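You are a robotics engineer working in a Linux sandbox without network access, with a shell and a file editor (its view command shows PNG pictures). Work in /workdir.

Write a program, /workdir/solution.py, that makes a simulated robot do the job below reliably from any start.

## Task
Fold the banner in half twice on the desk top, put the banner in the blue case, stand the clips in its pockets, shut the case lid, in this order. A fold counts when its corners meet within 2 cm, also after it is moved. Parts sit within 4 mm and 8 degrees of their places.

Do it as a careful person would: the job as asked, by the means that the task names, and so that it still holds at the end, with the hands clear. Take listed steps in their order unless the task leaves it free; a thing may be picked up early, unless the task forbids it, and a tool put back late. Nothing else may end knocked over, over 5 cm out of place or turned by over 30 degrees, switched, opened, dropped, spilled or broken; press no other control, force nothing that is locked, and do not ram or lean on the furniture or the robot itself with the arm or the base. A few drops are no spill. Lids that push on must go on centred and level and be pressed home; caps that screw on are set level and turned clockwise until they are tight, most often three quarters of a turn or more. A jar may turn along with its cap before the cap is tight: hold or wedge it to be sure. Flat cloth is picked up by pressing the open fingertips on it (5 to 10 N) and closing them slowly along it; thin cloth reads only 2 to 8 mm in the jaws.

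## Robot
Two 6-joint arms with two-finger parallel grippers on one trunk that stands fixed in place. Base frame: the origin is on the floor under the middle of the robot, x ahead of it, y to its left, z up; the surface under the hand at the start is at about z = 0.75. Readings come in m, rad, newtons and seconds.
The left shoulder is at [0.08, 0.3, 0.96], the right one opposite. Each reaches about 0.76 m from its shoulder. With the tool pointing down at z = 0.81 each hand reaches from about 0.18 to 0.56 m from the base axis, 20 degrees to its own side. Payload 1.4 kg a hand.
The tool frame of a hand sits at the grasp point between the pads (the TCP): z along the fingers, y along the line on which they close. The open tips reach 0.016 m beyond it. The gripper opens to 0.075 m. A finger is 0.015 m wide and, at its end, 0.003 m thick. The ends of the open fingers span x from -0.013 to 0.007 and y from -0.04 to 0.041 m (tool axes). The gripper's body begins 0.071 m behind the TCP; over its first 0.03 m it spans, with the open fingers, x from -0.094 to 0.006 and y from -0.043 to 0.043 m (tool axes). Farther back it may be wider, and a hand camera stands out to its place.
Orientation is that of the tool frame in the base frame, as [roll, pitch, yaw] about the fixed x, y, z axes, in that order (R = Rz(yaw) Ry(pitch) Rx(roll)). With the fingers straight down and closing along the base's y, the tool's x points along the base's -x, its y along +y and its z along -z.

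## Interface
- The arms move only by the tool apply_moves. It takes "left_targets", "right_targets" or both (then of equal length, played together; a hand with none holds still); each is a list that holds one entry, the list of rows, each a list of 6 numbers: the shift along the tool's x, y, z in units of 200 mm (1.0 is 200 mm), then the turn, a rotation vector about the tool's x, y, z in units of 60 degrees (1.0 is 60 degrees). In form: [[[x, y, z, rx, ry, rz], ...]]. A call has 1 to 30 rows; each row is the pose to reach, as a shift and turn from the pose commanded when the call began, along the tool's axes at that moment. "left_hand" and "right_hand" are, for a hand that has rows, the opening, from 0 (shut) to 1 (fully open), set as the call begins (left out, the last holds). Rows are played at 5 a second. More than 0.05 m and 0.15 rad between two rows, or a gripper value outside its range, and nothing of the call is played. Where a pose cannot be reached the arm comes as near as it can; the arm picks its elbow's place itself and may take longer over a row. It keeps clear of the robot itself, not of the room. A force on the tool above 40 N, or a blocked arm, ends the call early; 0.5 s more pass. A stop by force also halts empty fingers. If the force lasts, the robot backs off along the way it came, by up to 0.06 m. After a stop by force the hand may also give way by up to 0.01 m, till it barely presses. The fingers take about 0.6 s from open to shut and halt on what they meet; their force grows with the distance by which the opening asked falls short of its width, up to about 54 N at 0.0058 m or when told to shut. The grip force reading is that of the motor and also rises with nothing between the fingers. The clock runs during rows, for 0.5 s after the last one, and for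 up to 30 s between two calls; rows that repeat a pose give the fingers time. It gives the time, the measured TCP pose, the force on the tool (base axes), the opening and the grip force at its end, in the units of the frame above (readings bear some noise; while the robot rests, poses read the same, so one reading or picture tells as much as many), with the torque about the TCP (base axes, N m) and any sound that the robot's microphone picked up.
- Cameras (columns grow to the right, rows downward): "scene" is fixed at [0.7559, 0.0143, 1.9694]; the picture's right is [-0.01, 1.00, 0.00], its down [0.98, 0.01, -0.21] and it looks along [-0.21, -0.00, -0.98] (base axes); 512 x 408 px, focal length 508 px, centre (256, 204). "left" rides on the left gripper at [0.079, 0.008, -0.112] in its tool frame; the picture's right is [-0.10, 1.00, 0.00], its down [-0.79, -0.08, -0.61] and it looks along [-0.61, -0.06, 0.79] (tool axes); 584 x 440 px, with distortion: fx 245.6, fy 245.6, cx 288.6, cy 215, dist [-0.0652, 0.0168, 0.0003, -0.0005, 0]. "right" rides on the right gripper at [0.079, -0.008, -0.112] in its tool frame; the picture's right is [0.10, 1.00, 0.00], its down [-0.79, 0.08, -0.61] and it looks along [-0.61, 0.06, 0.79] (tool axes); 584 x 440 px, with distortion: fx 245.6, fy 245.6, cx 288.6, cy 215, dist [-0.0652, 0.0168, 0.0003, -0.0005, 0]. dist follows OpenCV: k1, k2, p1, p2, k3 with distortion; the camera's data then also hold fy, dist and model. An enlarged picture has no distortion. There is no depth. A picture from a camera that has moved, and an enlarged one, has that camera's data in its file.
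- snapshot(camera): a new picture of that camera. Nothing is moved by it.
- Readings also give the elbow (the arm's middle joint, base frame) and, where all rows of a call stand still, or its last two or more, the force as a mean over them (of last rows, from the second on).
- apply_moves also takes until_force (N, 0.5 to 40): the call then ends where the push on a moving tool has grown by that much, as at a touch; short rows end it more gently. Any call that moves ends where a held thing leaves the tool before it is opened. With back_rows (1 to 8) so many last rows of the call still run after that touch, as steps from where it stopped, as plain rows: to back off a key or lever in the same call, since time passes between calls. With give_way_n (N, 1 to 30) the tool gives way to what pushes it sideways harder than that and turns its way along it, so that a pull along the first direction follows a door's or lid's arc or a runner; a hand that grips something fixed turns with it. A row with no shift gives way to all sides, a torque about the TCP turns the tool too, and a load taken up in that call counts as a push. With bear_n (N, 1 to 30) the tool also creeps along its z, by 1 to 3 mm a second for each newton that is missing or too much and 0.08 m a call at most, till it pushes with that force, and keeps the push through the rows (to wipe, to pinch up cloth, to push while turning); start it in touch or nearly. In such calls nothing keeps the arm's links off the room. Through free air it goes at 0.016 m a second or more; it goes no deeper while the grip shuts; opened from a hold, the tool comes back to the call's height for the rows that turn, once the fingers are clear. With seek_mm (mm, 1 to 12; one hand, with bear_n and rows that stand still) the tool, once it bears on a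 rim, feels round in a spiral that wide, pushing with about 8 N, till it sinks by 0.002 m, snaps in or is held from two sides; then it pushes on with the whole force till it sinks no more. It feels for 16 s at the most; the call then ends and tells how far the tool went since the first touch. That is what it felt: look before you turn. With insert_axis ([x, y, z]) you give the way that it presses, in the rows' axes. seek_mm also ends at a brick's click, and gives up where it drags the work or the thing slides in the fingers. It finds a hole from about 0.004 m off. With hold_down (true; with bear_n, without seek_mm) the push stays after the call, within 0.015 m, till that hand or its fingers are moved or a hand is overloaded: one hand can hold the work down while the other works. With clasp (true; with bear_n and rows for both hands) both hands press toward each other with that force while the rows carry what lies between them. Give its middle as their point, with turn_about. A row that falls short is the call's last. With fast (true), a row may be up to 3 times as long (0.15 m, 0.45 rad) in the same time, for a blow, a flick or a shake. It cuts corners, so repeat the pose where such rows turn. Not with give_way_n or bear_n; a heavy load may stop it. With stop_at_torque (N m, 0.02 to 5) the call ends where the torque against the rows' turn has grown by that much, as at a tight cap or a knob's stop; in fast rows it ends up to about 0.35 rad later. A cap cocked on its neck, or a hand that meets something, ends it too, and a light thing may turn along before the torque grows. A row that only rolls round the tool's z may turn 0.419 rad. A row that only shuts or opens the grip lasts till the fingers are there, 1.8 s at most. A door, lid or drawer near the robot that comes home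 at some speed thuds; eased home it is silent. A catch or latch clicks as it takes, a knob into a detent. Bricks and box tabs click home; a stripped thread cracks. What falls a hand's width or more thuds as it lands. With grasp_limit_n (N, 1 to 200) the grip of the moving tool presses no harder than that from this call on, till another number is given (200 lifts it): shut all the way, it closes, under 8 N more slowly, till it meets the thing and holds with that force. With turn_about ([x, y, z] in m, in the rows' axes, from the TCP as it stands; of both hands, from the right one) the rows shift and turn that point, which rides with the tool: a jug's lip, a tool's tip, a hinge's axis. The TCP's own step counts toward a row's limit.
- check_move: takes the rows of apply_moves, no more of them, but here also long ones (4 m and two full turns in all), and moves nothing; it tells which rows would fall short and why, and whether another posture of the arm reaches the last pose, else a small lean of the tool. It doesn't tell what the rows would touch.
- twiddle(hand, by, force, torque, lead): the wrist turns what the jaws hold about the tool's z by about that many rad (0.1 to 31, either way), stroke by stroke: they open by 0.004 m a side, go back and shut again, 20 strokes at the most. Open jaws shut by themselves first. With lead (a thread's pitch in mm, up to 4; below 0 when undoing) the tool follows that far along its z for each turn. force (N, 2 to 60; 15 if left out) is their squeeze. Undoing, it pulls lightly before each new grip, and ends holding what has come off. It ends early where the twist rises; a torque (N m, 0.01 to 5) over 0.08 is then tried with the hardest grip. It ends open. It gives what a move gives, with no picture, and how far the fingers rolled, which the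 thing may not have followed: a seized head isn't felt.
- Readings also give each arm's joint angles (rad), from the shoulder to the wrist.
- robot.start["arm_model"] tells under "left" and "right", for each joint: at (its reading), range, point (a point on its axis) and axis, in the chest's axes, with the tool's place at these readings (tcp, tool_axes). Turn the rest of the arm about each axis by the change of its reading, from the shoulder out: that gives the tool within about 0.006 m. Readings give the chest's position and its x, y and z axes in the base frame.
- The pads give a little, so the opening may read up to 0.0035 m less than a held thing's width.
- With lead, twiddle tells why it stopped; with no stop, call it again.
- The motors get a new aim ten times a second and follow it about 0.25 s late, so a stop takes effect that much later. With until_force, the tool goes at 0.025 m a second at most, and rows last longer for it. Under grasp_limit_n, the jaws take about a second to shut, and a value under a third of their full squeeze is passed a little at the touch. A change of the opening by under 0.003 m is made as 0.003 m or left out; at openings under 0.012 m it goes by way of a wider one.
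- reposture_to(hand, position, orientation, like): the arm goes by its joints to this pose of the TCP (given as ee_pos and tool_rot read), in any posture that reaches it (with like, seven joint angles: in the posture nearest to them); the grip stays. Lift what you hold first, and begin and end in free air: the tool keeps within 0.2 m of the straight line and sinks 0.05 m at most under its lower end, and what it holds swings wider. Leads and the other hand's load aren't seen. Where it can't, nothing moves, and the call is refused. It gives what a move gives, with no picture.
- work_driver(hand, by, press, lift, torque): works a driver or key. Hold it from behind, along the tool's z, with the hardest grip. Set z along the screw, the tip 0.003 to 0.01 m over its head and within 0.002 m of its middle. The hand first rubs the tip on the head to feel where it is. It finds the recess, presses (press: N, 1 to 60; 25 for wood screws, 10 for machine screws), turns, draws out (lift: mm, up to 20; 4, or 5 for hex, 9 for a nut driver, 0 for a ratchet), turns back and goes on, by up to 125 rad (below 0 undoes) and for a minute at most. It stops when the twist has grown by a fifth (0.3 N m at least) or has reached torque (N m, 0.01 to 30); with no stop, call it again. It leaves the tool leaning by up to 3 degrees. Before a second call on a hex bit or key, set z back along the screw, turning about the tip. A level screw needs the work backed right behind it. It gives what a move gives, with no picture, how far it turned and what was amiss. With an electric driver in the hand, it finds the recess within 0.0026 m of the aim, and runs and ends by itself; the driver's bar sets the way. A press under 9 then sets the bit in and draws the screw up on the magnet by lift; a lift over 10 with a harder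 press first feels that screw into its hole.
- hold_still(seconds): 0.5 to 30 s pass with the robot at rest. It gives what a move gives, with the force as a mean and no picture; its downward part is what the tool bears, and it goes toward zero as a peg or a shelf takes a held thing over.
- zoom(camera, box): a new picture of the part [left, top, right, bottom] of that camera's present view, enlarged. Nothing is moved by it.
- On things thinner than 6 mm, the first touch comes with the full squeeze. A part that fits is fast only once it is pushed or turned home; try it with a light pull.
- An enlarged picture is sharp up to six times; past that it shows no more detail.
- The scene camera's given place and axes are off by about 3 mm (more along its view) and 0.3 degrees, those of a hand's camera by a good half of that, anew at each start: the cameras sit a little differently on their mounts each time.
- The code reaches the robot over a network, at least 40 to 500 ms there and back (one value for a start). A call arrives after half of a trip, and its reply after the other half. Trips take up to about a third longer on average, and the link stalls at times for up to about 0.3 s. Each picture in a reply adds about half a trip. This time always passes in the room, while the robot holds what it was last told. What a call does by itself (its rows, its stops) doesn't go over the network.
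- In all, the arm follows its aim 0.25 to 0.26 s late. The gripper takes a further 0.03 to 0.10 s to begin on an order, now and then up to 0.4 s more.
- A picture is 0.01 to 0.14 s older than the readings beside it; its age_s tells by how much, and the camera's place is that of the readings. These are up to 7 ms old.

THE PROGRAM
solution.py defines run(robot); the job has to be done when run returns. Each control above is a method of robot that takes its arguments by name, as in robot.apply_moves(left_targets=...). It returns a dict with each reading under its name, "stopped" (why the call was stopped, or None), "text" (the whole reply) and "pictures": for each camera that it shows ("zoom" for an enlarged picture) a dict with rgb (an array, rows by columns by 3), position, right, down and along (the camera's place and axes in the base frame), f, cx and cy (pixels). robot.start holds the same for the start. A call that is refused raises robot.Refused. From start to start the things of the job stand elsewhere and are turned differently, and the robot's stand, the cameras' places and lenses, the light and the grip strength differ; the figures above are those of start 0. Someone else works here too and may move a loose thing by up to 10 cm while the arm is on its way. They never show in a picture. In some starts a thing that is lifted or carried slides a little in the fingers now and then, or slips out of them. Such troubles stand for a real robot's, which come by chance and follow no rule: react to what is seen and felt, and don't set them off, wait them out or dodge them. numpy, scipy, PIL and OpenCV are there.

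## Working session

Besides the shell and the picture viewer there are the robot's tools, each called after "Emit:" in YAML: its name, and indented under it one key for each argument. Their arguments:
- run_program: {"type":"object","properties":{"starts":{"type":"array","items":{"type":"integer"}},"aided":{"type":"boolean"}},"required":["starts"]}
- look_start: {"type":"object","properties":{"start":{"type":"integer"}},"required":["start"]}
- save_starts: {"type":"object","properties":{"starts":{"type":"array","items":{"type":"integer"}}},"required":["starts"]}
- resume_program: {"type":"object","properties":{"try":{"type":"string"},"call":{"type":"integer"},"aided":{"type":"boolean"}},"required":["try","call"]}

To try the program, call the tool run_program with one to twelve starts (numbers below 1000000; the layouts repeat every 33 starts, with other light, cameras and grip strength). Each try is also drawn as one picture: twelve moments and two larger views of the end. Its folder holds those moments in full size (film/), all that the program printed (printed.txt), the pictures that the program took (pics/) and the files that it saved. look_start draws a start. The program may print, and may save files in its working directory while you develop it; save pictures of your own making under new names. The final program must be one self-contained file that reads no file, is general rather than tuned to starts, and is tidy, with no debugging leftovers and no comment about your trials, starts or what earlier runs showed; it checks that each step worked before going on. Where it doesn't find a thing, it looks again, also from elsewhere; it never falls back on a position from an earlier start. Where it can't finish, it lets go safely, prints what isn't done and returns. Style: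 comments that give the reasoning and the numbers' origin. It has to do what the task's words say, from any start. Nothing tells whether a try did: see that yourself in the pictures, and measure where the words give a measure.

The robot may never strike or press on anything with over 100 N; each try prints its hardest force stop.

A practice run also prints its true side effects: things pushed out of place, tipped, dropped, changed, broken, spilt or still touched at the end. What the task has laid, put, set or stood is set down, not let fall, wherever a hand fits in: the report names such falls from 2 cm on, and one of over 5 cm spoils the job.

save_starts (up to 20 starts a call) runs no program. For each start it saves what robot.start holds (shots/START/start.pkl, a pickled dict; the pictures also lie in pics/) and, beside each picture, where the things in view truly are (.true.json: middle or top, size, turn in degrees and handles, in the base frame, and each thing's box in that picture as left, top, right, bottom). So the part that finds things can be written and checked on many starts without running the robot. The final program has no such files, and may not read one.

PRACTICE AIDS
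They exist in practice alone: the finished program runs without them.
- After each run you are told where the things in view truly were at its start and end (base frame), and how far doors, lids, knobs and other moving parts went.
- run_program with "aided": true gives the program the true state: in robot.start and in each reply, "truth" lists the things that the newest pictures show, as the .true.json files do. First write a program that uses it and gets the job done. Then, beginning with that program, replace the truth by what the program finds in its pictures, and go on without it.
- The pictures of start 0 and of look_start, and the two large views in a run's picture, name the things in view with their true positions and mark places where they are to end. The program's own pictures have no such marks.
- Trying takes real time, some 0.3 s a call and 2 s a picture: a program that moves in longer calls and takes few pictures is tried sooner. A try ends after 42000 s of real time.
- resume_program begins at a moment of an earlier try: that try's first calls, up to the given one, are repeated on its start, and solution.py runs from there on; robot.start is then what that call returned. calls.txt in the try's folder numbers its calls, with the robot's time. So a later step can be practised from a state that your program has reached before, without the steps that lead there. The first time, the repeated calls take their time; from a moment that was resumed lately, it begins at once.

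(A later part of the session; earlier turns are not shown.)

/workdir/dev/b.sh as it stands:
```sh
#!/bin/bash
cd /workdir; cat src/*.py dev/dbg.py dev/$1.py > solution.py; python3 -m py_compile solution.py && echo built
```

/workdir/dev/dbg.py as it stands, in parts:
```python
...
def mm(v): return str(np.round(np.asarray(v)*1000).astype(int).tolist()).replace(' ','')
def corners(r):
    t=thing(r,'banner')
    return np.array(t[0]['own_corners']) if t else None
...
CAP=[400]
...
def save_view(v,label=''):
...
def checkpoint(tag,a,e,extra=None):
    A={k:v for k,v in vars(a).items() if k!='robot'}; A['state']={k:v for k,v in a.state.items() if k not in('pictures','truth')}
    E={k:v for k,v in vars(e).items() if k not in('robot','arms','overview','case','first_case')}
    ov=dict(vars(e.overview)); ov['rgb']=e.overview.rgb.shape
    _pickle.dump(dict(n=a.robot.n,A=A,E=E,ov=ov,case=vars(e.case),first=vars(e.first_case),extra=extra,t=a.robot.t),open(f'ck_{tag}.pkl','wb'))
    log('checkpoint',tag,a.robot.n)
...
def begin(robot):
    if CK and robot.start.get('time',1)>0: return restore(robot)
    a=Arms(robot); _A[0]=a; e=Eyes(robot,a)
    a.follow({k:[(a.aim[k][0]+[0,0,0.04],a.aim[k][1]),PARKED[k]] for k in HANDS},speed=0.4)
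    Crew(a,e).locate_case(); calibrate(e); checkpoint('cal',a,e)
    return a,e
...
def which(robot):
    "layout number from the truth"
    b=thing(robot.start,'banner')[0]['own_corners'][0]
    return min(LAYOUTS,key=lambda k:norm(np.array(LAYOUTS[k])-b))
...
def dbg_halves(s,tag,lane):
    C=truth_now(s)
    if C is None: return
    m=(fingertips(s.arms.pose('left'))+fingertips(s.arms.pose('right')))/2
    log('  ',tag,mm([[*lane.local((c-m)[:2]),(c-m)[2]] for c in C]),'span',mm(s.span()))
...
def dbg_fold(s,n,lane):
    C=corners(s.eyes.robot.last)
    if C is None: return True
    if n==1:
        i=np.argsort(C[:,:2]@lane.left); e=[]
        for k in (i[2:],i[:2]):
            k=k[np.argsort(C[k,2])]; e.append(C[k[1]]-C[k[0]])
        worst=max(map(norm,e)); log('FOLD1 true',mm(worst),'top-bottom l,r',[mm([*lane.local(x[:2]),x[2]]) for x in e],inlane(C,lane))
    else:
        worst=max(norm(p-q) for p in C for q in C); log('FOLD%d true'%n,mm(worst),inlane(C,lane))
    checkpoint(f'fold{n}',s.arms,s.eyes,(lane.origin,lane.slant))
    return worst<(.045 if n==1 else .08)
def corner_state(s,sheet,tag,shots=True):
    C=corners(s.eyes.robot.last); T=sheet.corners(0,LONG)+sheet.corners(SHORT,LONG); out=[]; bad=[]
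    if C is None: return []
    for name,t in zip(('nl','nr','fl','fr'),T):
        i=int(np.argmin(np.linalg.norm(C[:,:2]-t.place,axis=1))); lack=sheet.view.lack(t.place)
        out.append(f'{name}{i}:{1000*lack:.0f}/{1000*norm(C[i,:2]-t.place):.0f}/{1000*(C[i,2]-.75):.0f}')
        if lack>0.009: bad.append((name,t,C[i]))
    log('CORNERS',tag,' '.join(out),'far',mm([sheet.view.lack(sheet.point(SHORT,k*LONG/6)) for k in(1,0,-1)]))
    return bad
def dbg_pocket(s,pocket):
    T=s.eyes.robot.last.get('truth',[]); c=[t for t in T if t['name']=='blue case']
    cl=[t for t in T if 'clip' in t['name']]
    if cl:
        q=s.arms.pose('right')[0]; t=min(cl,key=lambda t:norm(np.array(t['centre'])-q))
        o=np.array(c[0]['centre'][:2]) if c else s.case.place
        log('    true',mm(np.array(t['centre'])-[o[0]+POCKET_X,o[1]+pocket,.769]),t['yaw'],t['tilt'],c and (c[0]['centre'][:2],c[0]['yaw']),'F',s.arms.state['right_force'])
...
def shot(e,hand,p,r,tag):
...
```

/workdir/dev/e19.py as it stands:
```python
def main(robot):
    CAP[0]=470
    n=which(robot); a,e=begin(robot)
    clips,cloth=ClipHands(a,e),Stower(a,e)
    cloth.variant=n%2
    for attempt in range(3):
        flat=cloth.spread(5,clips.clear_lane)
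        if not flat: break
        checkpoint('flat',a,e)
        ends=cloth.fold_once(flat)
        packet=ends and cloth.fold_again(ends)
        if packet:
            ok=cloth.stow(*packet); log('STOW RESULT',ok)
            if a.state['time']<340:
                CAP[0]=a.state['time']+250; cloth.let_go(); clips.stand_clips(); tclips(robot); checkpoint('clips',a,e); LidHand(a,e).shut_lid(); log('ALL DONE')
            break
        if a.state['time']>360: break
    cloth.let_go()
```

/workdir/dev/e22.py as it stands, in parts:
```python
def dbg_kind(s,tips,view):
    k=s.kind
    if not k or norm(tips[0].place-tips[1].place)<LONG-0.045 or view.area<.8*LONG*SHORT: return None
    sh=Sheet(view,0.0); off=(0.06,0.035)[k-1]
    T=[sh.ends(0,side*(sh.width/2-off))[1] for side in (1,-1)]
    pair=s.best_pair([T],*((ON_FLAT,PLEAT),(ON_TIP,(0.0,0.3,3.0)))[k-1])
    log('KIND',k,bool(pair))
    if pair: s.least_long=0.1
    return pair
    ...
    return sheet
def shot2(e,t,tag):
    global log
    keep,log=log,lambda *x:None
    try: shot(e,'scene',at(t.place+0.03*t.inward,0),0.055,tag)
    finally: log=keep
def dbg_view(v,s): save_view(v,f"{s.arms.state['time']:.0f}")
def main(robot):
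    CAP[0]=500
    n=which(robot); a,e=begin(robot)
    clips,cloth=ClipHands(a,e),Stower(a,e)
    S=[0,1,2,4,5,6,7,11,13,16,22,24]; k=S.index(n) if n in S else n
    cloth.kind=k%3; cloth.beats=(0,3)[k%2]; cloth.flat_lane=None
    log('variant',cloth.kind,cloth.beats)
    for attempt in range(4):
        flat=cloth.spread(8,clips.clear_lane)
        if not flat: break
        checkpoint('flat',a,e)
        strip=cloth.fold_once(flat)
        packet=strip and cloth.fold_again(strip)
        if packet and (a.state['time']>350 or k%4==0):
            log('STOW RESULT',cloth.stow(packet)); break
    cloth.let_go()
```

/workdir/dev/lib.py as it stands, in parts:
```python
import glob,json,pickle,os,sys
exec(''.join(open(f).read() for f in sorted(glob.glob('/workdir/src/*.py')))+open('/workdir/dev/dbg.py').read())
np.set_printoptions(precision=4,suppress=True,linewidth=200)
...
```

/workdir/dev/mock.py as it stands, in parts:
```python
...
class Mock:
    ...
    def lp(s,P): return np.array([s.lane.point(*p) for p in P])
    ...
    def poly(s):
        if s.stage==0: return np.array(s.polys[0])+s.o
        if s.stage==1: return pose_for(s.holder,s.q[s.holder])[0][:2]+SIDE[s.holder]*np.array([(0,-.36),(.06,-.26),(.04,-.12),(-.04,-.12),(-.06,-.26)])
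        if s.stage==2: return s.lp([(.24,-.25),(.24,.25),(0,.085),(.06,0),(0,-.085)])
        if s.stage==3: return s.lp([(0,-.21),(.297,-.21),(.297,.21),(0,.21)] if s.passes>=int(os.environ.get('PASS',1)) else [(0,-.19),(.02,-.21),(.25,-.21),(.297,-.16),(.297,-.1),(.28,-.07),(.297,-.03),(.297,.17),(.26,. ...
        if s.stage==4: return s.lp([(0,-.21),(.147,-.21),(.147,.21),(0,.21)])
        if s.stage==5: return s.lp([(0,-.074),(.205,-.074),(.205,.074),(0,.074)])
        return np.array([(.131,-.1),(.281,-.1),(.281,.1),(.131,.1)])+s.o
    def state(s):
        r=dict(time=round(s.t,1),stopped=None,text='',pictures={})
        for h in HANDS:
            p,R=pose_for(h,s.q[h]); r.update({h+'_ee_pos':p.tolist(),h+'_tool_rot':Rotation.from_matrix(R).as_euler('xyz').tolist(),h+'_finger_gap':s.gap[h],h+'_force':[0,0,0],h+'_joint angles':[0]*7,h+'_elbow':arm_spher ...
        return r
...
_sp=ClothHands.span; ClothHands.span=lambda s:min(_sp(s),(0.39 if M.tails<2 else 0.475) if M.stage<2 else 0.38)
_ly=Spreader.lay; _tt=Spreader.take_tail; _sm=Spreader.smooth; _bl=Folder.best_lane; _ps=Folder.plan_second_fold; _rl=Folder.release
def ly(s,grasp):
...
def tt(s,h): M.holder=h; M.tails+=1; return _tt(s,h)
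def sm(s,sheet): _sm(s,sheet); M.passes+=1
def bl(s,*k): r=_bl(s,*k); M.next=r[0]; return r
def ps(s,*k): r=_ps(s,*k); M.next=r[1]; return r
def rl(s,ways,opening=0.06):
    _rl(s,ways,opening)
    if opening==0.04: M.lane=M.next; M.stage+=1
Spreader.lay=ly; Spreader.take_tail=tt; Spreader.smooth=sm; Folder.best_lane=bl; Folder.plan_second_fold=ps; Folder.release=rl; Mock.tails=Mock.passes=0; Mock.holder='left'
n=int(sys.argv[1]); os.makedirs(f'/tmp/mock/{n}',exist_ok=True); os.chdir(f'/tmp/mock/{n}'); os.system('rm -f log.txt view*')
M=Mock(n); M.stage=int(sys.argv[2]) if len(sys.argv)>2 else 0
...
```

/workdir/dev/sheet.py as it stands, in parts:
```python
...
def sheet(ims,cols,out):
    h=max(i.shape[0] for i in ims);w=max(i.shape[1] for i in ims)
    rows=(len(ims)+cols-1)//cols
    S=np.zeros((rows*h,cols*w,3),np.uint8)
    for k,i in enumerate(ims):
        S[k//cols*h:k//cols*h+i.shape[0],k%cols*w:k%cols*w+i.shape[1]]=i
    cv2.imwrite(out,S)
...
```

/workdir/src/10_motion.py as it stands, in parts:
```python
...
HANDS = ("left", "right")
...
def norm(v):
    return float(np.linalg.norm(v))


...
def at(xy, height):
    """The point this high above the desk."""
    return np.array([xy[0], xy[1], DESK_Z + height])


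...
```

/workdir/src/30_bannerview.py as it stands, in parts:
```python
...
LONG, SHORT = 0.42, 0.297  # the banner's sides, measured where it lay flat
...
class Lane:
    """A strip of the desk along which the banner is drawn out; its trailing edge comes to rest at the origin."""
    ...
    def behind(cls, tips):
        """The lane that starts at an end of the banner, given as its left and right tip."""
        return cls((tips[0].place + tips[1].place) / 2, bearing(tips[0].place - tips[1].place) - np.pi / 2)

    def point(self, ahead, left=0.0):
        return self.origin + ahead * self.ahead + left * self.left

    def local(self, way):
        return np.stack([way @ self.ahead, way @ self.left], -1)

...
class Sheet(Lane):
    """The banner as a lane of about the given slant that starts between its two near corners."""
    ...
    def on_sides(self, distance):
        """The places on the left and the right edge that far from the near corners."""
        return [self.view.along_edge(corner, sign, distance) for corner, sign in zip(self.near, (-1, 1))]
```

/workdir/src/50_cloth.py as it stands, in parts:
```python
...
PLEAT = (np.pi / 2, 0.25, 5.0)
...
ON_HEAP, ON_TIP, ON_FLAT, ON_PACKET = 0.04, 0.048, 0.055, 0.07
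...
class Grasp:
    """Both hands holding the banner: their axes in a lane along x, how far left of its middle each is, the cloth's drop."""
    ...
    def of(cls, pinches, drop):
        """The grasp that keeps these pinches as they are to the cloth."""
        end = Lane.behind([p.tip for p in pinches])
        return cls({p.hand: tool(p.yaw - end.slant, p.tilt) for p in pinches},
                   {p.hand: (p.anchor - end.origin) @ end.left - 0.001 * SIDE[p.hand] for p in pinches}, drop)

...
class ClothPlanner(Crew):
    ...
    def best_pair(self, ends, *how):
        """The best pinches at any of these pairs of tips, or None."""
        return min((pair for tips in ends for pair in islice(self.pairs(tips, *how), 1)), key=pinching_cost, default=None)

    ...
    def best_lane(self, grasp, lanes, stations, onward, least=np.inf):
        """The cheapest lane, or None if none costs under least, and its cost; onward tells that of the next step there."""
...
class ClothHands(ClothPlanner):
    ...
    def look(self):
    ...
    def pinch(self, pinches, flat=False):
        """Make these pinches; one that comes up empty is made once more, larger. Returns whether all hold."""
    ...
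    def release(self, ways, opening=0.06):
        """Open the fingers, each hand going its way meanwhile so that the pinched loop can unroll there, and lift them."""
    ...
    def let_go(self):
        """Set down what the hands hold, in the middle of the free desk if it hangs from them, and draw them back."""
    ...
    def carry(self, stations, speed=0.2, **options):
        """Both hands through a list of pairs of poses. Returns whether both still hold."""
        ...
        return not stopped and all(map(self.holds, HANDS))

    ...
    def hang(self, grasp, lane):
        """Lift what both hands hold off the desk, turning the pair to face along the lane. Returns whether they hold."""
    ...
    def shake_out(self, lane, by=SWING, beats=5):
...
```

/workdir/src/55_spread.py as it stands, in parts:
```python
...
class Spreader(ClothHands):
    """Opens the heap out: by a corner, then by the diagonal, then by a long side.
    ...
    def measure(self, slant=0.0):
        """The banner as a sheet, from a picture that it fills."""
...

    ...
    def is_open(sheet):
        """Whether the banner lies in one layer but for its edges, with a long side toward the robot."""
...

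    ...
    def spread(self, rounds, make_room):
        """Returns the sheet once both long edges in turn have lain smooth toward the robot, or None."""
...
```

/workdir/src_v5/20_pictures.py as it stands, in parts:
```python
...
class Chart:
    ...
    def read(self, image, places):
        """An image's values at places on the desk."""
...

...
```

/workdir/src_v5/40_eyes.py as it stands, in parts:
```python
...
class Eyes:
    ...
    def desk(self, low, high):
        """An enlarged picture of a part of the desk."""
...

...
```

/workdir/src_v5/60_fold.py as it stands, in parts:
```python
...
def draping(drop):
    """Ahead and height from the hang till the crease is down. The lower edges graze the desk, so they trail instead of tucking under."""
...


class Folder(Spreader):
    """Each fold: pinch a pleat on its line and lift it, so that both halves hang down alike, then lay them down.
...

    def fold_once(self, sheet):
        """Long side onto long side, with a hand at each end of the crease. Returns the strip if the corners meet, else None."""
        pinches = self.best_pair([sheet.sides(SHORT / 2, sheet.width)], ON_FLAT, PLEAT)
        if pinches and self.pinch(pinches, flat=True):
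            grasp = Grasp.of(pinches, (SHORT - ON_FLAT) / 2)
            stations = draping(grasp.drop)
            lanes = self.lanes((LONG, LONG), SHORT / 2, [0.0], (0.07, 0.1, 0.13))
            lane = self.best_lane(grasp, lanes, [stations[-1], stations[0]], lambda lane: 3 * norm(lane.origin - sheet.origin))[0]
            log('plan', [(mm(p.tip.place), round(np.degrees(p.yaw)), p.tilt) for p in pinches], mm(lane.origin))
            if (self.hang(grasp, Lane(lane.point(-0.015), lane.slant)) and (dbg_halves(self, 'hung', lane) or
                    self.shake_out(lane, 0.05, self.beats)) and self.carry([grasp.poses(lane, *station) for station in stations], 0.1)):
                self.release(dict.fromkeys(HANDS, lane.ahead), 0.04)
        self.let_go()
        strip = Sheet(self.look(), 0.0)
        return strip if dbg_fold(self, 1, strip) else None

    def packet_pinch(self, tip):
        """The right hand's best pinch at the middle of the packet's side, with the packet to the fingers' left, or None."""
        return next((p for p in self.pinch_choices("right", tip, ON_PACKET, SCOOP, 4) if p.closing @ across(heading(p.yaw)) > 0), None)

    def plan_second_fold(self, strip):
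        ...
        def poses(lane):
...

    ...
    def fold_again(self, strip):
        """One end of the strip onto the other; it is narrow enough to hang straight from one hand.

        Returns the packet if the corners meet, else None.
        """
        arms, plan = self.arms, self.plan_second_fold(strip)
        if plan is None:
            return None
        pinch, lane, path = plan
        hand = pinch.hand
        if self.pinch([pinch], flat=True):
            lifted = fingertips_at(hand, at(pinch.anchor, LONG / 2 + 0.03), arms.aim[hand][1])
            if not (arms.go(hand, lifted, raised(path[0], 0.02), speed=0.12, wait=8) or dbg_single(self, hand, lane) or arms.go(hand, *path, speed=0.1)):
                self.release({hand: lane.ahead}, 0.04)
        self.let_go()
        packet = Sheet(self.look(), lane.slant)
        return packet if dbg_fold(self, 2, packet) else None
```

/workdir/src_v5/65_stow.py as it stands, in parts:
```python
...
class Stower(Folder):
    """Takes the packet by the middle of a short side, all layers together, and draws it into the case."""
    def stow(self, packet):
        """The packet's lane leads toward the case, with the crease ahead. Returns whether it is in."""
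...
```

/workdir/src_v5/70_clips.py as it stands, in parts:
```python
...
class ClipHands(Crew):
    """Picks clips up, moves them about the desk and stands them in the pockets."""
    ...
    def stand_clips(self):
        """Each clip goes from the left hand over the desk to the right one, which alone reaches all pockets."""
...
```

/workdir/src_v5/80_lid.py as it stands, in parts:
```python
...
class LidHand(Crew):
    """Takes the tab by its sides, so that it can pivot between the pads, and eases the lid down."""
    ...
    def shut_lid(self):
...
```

```bash
cd /workdir; python3 - <<'E'
p='src/60_fold.py'; s=open(p).read()
a=s.index('    def fold_once(self, sheet):'); b=s.index('    def packet_pinch(self, tip):')
s=s[:a]+'''    def fold_once(self, sheet):
        """Long side onto long side, with a hand at each end of the crease. Returns the strip if the corners meet, else None."""
        pinches = self.best_pair([sheet.on_sides(SHORT / 2)], ON_FLAT, PLEAT)
        if pinches and self.pinch(pinches, flat=True):
            grasp, crease = Grasp.of(pinches, (SHORT - ON_FLAT) / 2), Lane.behind([p.tip for p in pinches])
            stations = draping(grasp.drop)
            lanes = self.lanes((LONG, LONG), SHORT / 2, [0.0], (0.07, 0.1, 0.13))
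            lane = self.best_lane(grasp, lanes, [stations[-1], stations[0]], lambda lane: 3 * norm(lane.origin - sheet.origin))[0]
            log('plan', [(mm(p.tip.place), round(np.degrees(p.yaw)), p.tilt) for p in pinches], mm(lane.origin))
            # Straight up at first, so that neither half is rolled over on the desk.
            if (self.carry([grasp.poses(crease, -0.02, grasp.drop)], 0.15) and self.hang(grasp, Lane(lane.point(-0.015), lane.slant))
                    and (dbg_halves(self, 'hung', lane) or self.shake_out(lane, 0.05, self.beats)) and (dbg_halves(self, 'still', lane) or
                    self.carry([grasp.poses(lane, *station) for station in stations], 0.1))):
                dbg_halves(self, 'down', lane)
                self.release(dict.fromkeys(HANDS, lane.ahead), 0.04)
        self.let_go()
        strip = self.measure()
        return strip if dbg_fold(self, 1, strip) else None

'''+s[b:]
s=s.replace("packet = Sheet(self.look(), lane.slant)","packet = self.measure(lane.slant)")
open(p,'w').write(s)

s=open('dev/dbg.py').read()
s=s[:s.index('def dbg_kind')]
a=s.index('def corner_state'); b=s.index('def dbg_pocket')
s=s[:a]+s[b:]
s=s.replace("    return worst<(.045 if n==1 else .08)","""    s.worst=worst
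    if n<3:
        save_view(lane.view,f"{s.arms.state['time']:.0f} F{n} {1000*worst:.0f}")
        for k in ([0,1] if n==1 else [int(lane.near[1].place[0]<lane.near[0].place[0])]): shot2(s.eyes,lane.near[k],f'{s.arms.state["time"]:.0f} F{n} {1000*worst:.0f}')
    return worst<(.06 if n==1 else .09)""")
s+='''def shot2(e,t,tag):
    global log
    keep,log=log,lambda *x:None
    try: shot(e,'scene',at(t.place+0.025*t.inward,0),0.06,tag)
    finally: log=keep
def dbg_view(v,s): save_view(v,f"{s.arms.state['time']:.0f}")
def dbg_sheet(s,sheet):
    C=corners(s.eyes.robot.last)
    if C is None or sheet.view.area<.06: return
    i=np.argsort(C[:,:2]@sheet.ahead); out=[]
    for k in (i[:2],i[2:]):
        for j in k[np.argsort(-C[k,:2]@sheet.left)]: out.append(f'{j}:'+mm([*sheet.local(C[j,:2]-sheet.origin),C[j,2]-.75]))
    log('  TRUE',' '.join(out))
def dbg_enough(s,sheet,turns): return turns>=getattr(s,'enough',9) and s.is_open(sheet)
'''
open('dev/dbg.py','w').write(s)
E
cat > dev/e23.py <<'E'
def main(robot):
    CAP[0]=720
    n=which(robot); a,e=begin(robot)
    clips,cloth=ClipHands(a,e),Stower(a,e)
    S=[0,1,2,4,5,6,7,11,13,16,22,24]; k=S.index(n) if n in S else n
    cloth.beats=(0,3)[k%2]; cloth.enough=3
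    log('variant',cloth.beats)
    packet=None
    for attempt in range(4):
        flat=cloth.spread(12,clips.clear_lane)
        if not flat: break
        checkpoint('flat',a,e)
        strip=cloth.fold_once(flat)
        packet=strip and cloth.fold_again(strip)
        if packet and (cloth.worst<0.025 or a.state['time']>400 or k%3==0): break
    if packet: log('STOW RESULT',cloth.stow(packet))
    cloth.let_go(); checkpoint('stowed',a,e)
    clips.stand_clips(); checkpoint('clips',a,e)
    LidHand(a,e).shut_lid(); log('ALL DONE')
E
python3 - <<'E'
s=open('/workdir/dev/mock.py').read()
a=s.index("        if s.stage==3: return"); b=s.index("        if s.stage==4: return")
s=s[:a]+"        if s.stage==3: return s.lp([(0,-.209),(.255,-.209),(.255,.209),(0,.209)])\n"+s[b:]
s=s.replace("; _sm=Spreader.smooth","").replace("def sm(s,sheet): _sm(s,sheet); M.passes+=1\n","").replace(" Spreader.smooth=sm;","")
s=s.replace("if opening==0.04: M.lane=M.next; M.stage+=1","if opening==0.04 and M.folding: M.lane=M.next; M.stage+=1")
s=s.replace("Mock.tails=Mock.passes=0","_fo=Folder.fold_once; Folder.fold_once=lambda s,k:setattr(M,'folding',1) or _fo(s,k); Mock.tails=Mock.passes=Mock.folding=0")
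open('/workdir/dev/mock.py','w').write(s)
E
dev/b.sh e23; (CLOTH=1 python3 dev/mock.py 0 | cut -c1-170 | grep -vE "cal |pinch" | tail -50)
```

```text
built
[1.9|1] case [435,-315] [ -0. 105.] 1.0
[22.3|3] variant 0
[22.3|3]   ban  [[380,155,4],[440,165,4],[510,215,4],[590,185,4]] 0 -750 [61,86,85,212]
[22.3|3] sheet [407,144] -1.57 w 0 d [0,0,0,0,0] ext [148,207] corners [('0', 61), ('0', 61)] A 0.019
[22.3|3] Traceback (most recent call last):
  File "<string>", line 2388, in run
  File "<string>", line 2538, in main
  File "<string>", line 1817, in spread
NameError: name 'dbg_sheet' is not defined. Did you mean: 'dbg_steps'?

Traceback (most recent call last):
  File "<stdin>", line 27, in <module>
ValueError: substring not found
```

```bash
cd /workdir; tail -5 dev/dbg.py | cut -c1-120; grep -n "^def " dev/dbg.py | cut -d'(' -f1 | tr '\n' ' '; python3 - <<'E'
s=open('/workdir/dev/dbg.py').read()
if 'def dbg_kind' in s: s=s[:s.index('def dbg_kind')]
a=s.index('def corner_state'); b=s.index('def dbg_pocket')
s=s[:a]+s[b:]
s=s.replace("    return worst<(.045 if n==1 else .08)","""    s.worst=worst
    if n<3:
        save_view(lane.view,f"{s.arms.state['time']:.0f} F{n} {1000*worst:.0f}")
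        for k in ([0,1] if n==1 else [int(lane.near[1].place[0]<lane.near[0].place[0])]): shot2(s.eyes,lane.near[k],f'{s.arms.state["time"]:.0f} F{n} {1000*worst:.0f}')
    return worst<(.06 if n==1 else .09)""")
s+='''def shot2(e,t,tag):
    global log
    keep,log=log,lambda *x:None
    try: shot(e,'scene',at(t.place+0.025*t.inward,0),0.06,tag)
    finally: log=keep
def dbg_view(v,s): save_view(v,f"{s.arms.state['time']:.0f}")
def dbg_sheet(s,sheet):
    C=corners(s.eyes.robot.last)
    if C is None or sheet.view.area<.06: return
    i=np.argsort(C[:,:2]@sheet.ahead); out=[]
    for k in (i[:2],i[2:]):
        for j in k[np.argsort(-C[k,:2]@sheet.left)]: out.append(f'{j}:'+mm([*sheet.local(C[j,:2]-sheet.origin),C[j,2]-.75]))
    log('  TRUE',' '.join(out))
def dbg_enough(s,sheet,turns): return turns>=getattr(s,'enough',9) and s.is_open(sheet)
'''
open('/workdir/dev/dbg.py','w').write(s)
E
grep -n "measure" src/60_fold.py; dev/b.sh e23; (CLOTH=1 python3 dev/mock.py 0 | cut -c1-170 | grep -vE "cal |pinch" | tail -50)
```

```text
        cam=cam.moved(np.append(pt-ra,turn_between(rx,ax)),ra); cam=cam.moved((e.mount_error[hand].reshape(2,3)@ax.T).ra
    im=np.clip(cam.rgb[...,::-1]*1.4,0,255).astype(np.uint8).copy(); C=ban(robot.last,tag)
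    for c in ([] if C is None else C):
        u,v=(tuple(int(x) for x in np.clip(cam.pixels(q),-999,1999)) for q in (c,at(c,0))); cv2.circle(im,u,3,(0,0,255),
    cv2.putText(im,tag,(3,22),0,.7,(0,255,255),2); _K[0]+=1; cv2.imwrite(f'shot{_K[0]:02d}.jpg',im); return C
4:def log 7:def thing 8:def show 13:def mm 14:def corners 17:def ban 22:def hung 26:def proj0 29:def zoom_at 33:def lean 58:def run 64:def save_view 76:def checkpoint 82:def restore 91:def begin 97:def start_no 100:def which 104:def tclips 106:def dbg_view 107:def dbg_hung 109:def dbg_near 110:def dbg_corner 120:def dbg_pinch 127:def inlane 128:def dbg_release 136:def truth_now 138:def dbg_halves 143:def dbg_single 147:def dbg_fold 159:def corner_state 168:def dbg_pocket 175:def dbg_steps 180:def dbg_lid 183:def dbg_seated 187:def shot 35:        strip = self.measure()
78:        packet = self.measure(lane.slant)
built
[60.1|5]    taut ['[49,43,36,36]', '[34,38,46,46]']
[70.7|6]    single ['[63,59,54,54]']
[74.0|6] trailing l exp [380,45] off [-1,10] from holder 359 0.1
[93.7|6] taut 467
[93.7|6]    taut ['[36,42,51,51]', '[49,43,36,35]']
[93.7|6] lane [295,161] 0.0 cost 0.4
[99.7|6]    shaken [[0,-11,-32],[-6,-21,-32],[-4,-35,-32],[4,-35,-32]] [117,141,80,243]
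[107.3|6] MOCK stage 2 lane [35,476] 0.0
[107.3|7] upper right striped left 0.0
[113.7|7] trailing r exp [310,75] off [-15,0] from holder 400 0.3
[133.3|7] taut 372
[133.3|7]    taut ['[57,45,34,37]', '[43,69,51,45]']
[133.3|9] lane [295,138] 0.0 cost 1.7
[139.3|9]    shaken [[28,-41,-36],[28,9,-36],[4,-8,-36],[10,-16,-36]] [500,291,104,308]
[147.7|9] MOCK stage 3 lane [35,453] 0.0
[154.5|9] sheet [294,138] -0.0 w 418 d [255,257,255,256,256] ext [258,421] corners [('1', 90), ('2', 90)] A 0.106
[154.5|9]   TRUE 3:[0,209,4] 0:[2,-209,4] 2:[255,210,4] 1:[257,-208,4]
[154.5|9] ROUND turn True
[168.8|10] taut 372
[168.8|10]    taut ['[45,54,41,30]', '[29,41,62,56]']
[174.8|10]    shaken [[3,-39,-31],[29,-39,-31],[29,2,-31],[3,2,-31]] [255,418,255,418]
[182.2|10] MOCK stage 3 lane [35,453] 0.0
[189.2|11] sheet [294,138] -0.0 w 418 d [255,257,255,256,256] ext [258,421] corners [('1', 90), ('2', 90)] A 0.106
[189.2|11]   TRUE 3:[0,209,4] 0:[2,-209,4] 2:[255,210,4] 1:[257,-208,4]
[189.2|11] checkpoint flat 133
[199.7|11] plan [('[437,302]', -42, 0), ('[443,-72]', 90, 0)] [330,138]
[203.7|11]    hung [[44,-211,-177],[299,-211,-177],[299,207,-177],[44,207,-177]] span 343
[206.4|12]    still [[44,-211,-177],[299,-211,-177],[299,207,-177],[44,207,-177]] span 343
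[210.5|12]    down [[-156,-211,-9],[99,-211,-9],[99,207,-9],[-156,207,-9]] span 344
[217.1|12] sheet [330,137] -0.0 w 422 d [147,148,148,148,148] ext [149,422] corners [('1', 90), ('2', 89)] A 0.061
[217.1|12] FOLD1 true 0 top-bottom l,r ['[0,0,0]', '[0,0,0]'] [[0,-209,4],[0,-209,4],[0,211,4],[0,211,4]]
[217.1|12] checkpoint fold1 155
[217.1|13] plan left [388,137] 0 0 [372,150] -1.3 0.3
[232.5|13]    hung1 [[282,-101,-228],[282,-101,-228],[-123,12,-228],[-123,12,-228]] gap 0.002
[243.6|13] sheet [371,150] -1.3 w 148 d [205,205,205,206,205] ext [206,149] corners [('1', 90), ('2', 90)] A 0.031
[243.6|13] FOLD2 true 0 [[0,-74,4],[0,-74,4],[0,-74,4],[0,-74,4]]
[243.6|13] checkpoint fold2 175
[243.6|14] case [435,-315] [ -0.  104.9] 1.0
[243.6|14] STOW ('[426,-48]', 0)
[253.9|14]    lifted [[23,-92,-25],[23,-92,-25],[23,-92,-25],[23,-92,-25]] [0,0,0,0]
[260.8|14]    over [[23,-92,-25],[23,-92,-25],[23,-92,-25],[23,-92,-25]] [0,0,0,0]
[268.1|14] case [435,-315] [ -0.  104.9] 0.84
[268.1|15] STOWED x [-41,109] y [-97,103]
[268.1|15] FOLD3 true 0 [[391,-415,4],[391,-415,4],[391,-415,4],[391,-415,4]]
[268.1|15] checkpoint fold3 195
[268.1|15] STOW RESULT True
[268.1|15] checkpoint stowed 195
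[268.1|15] checkpoint clips 195
[268.1|15] ALL DONE
```

```bash
cd /workdir; for n in 0 2 4 13 16 22 24 10; do echo $n; done | xargs -P2 -I{} sh -c 'python3 dev/mock.py {} > /tmp/mock_{}.txt 2>&1'; for n in 0 2 4 13 16 22 24 10; do echo "== $n"; grep -E "MOCK (near|low|beam|arms)|TIGHT|Error|Trouble|lane \[|plan|STOW|DONE|TIME" /tmp/mock_$n.txt | grep -v "MOCK stage" | cut -c1-130 | head -14; done
```

```text
== 0
[139.0|8] lane [295,161] 0.0 cost 0.4
[178.6|11] lane [295,138] 0.0 cost 1.7
[245.8|14] plan [('[445,347]', 90, 0), ('[443,-72]', 90, 0)] [330,138]
[263.2|15] plan left [388,137] 0 0 [372,150] -1.3 0.3
[289.7|16] STOW ('[426,-48]', 0)
[314.2|17] STOWED x [-41,109] y [-97,103]
[314.2|17] STOW RESULT True
[517.8|30] MOCK near lid right 0.002 [ 0.617 -0.315  1.074]
[517.8|30] MOCK near lid right -0.007 [ 0.624 -0.315  1.067]
[517.8|30] MOCK near lid right -0.012 [ 0.631 -0.315  1.06 ]
[517.8|30] MOCK near lid right -0.012 [ 0.631 -0.315  1.06 ]
[549.8|31] MOCK low right 0.755
[555.1|31] ALL DONE
== 2
[109.6|7] lane [265,211] 0.0 cost 0.3
[149.6|9] lane [265,158] 0.0 cost 1.4
[218.0|12] plan [('[414,368]', 90, 0), ('[414,-51]', 89, 0)] [300,158]
[235.8|13] plan left [358,157] 0 0 [334,167] -1.05 0.3
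[262.9|14] STOW ('[436,-12]', 0)
[288.9|15] STOWED x [-45,106] y [-94,107]
[288.9|15] STOW RESULT True
[485.7|29] MOCK near lid right 0.003 [ 0.567 -0.265  1.078]
[485.7|29] MOCK near lid right -0.004 [ 0.572 -0.265  1.072]
[485.7|29] MOCK near lid right -0.01 [ 0.577 -0.265  1.066]
[485.7|29] MOCK near lid right -0.012 [ 0.582 -0.265  1.06 ]
[485.7|29] MOCK near lid right -0.012 [ 0.582 -0.265  1.06 ]
[517.9|30] MOCK low right 0.754
[523.2|31] ALL DONE
== 4
[140.4|9] lane [345,11] 0.0 cost 0.7
[179.0|11] lane [345,-12] 0.0 cost 2.1
[243.8|15] plan [('[494,198]', -90, 0), ('[494,-222]', 90, 0)] [380,-12]
[262.2|17] plan right [437,-11] 0 0.15 [422,30] -1.3 0.7
[288.5|18] STOW ('[475,-168]', 0)
[313.0|19] STOWED x [-44,107] y [-99,101]
[313.0|19] STOW RESULT True
[501.0|32] MOCK near lid right 0.006 [ 0.662 -0.465  1.069]
[501.0|32] MOCK near lid right -0.001 [ 0.668 -0.465  1.066]
[501.0|32] MOCK near lid right -0.009 [ 0.675 -0.465  1.062]
[501.0|32] MOCK near lid right -0.012 [ 0.682 -0.465  1.059]
[501.0|32] MOCK near lid right -0.012 [ 0.682 -0.465  1.059]
[533.2|33] MOCK low right 0.755
[538.5|34] ALL DONE
== 13
[125.3|8] lane [295,361] 0.0 cost 1.4
[151.3|9] MOCK low right 0.757
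[151.3|9] MOCK low right 0.744
[152.6|9] MOCK low right 0.743
[153.5|9] MOCK low right 0.743
[154.4|9] MOCK low right 0.743
[155.3|9] MOCK low right 0.754
[165.9|10] lane [295,278] 0.0 cost 7.8
[232.9|14] plan [('[445,487]', 89, 0), ('[445,68]', 89, 0.45)] [330,308]
[251.1|15] plan left [388,308] 0 0 [374,308] -1.57 0.9
[276.6|17] STOW ('[376,103]', 0.15)
[301.1|18] STOWED x [-46,105] y [-100,101]
[301.1|18] STOW RESULT True
[498.9|34] MOCK near lid right 0.003 [ 0.615 -0.115  1.071]
== 16
[125.9|9] lane [295,-39] 0.0 cost 0.2
[164.9|11] lane [295,-32] 0.0 cost 1.5
[230.7|15] plan [('[444,177]', -90, 0), ('[443,-241]', 89, 0)] [330,-32]
[249.1|16] plan right [388,-33] 0 0 [372,10] -1.3 0.3
[275.4|17] STOW ('[427,-187]', 0)
[300.8|18] STOWED x [-44,107] y [-98,102]
[300.8|18] STOW RESULT True
[501.3|33] MOCK near lid right 0.007 [ 0.611 -0.515  1.072]
[501.3|33] MOCK near lid right -0.0 [ 0.618 -0.515  1.068]
[501.3|33] MOCK near lid right -0.008 [ 0.625 -0.515  1.065]
[501.3|33] MOCK near lid right -0.012 [ 0.631 -0.515  1.061]
[501.3|33] MOCK near lid right -0.012 [ 0.631 -0.515  1.061]
[533.5|34] MOCK low right 0.755
[538.8|34] ALL DONE
== 22
[156.9|10] lane [345,261] 0.0 cost 1.4
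[197.1|12] lane [345,238] 0.0 cost 3.8
[264.1|16] plan [('[493,448]', 89, 0), ('[493,28]', 89, 0.45)] [380,238]
[281.5|17] plan left [437,238] 0 0 [424,208] -1.57 0.6
[307.2|18] STOW ('[423,3]', 0)
[331.3|19] STOWED x [-42,109] y [-95,105]
[331.3|19] STOW RESULT True
[530.3|35] MOCK near lid right 0.003 [ 0.665 -0.215  1.07 ]
[530.3|35] MOCK near lid right -0.007 [ 0.674 -0.215  1.065]
[530.3|35] MOCK near lid right -0.012 [ 0.682 -0.215  1.06 ]
[530.3|35] MOCK near lid right -0.012 [ 0.682 -0.215  1.06 ]
[562.7|36] MOCK low right 0.755
[568.2|37] ALL DONE
== 24
[155.7|10] lane [265,311] 0.0 cost 0.8
[196.7|12] lane [265,228] 0.0 cost 1.8
[263.9|16] plan [('[414,437]', 90, 0), ('[412,18]', 89, 0)] [300,258]
[282.9|17] plan left [357,257] 0 0 [384,258] -1.57 0.5
[308.8|18] STOW ('[381,51]', 0)
[333.1|20] STOWED x [-43,108] y [-97,104]
[333.1|20] STOW RESULT True
[532.1|35] MOCK near lid right 0.004 [ 0.566 -0.165  1.077]
[532.1|35] MOCK near lid right -0.003 [ 0.571 -0.165  1.071]
[532.1|35] MOCK near lid right -0.01 [ 0.576 -0.165  1.064]
[532.1|35] MOCK near lid right -0.012 [ 0.581 -0.165  1.057]
[532.1|35] MOCK near lid right -0.012 [ 0.581 -0.165  1.057]
[564.7|36] MOCK low right 0.754
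[570.2|36] ALL DONE
== 10
[141.4|9] lane [345,211] 0.0 cost 1.1
[181.6|11] lane [345,128] 0.0 cost 2.6
[247.6|15] plan [('[494,337]', 91, 0), ('[494,-82]', 91, 0)] [380,158]
[265.0|16] plan left [438,159] 0 0 [424,188] -1.57 0.6
[291.5|17] STOW ('[424,-17]', 0)
[315.6|18] STOWED x [-44,107] y [-96,105]
[315.6|18] STOW RESULT True
[505.3|32] MOCK near lid right 0.004 [ 0.664 -0.265  1.072]
[505.3|32] MOCK near lid right -0.006 [ 0.673 -0.264  1.066]
[505.3|32] MOCK near lid right -0.012 [ 0.681 -0.264  1.061]
[505.3|32] MOCK near lid right -0.012 [ 0.681 -0.264  1.061]
[537.3|33] MOCK low right 0.755
[542.6|34] ALL DONE
```

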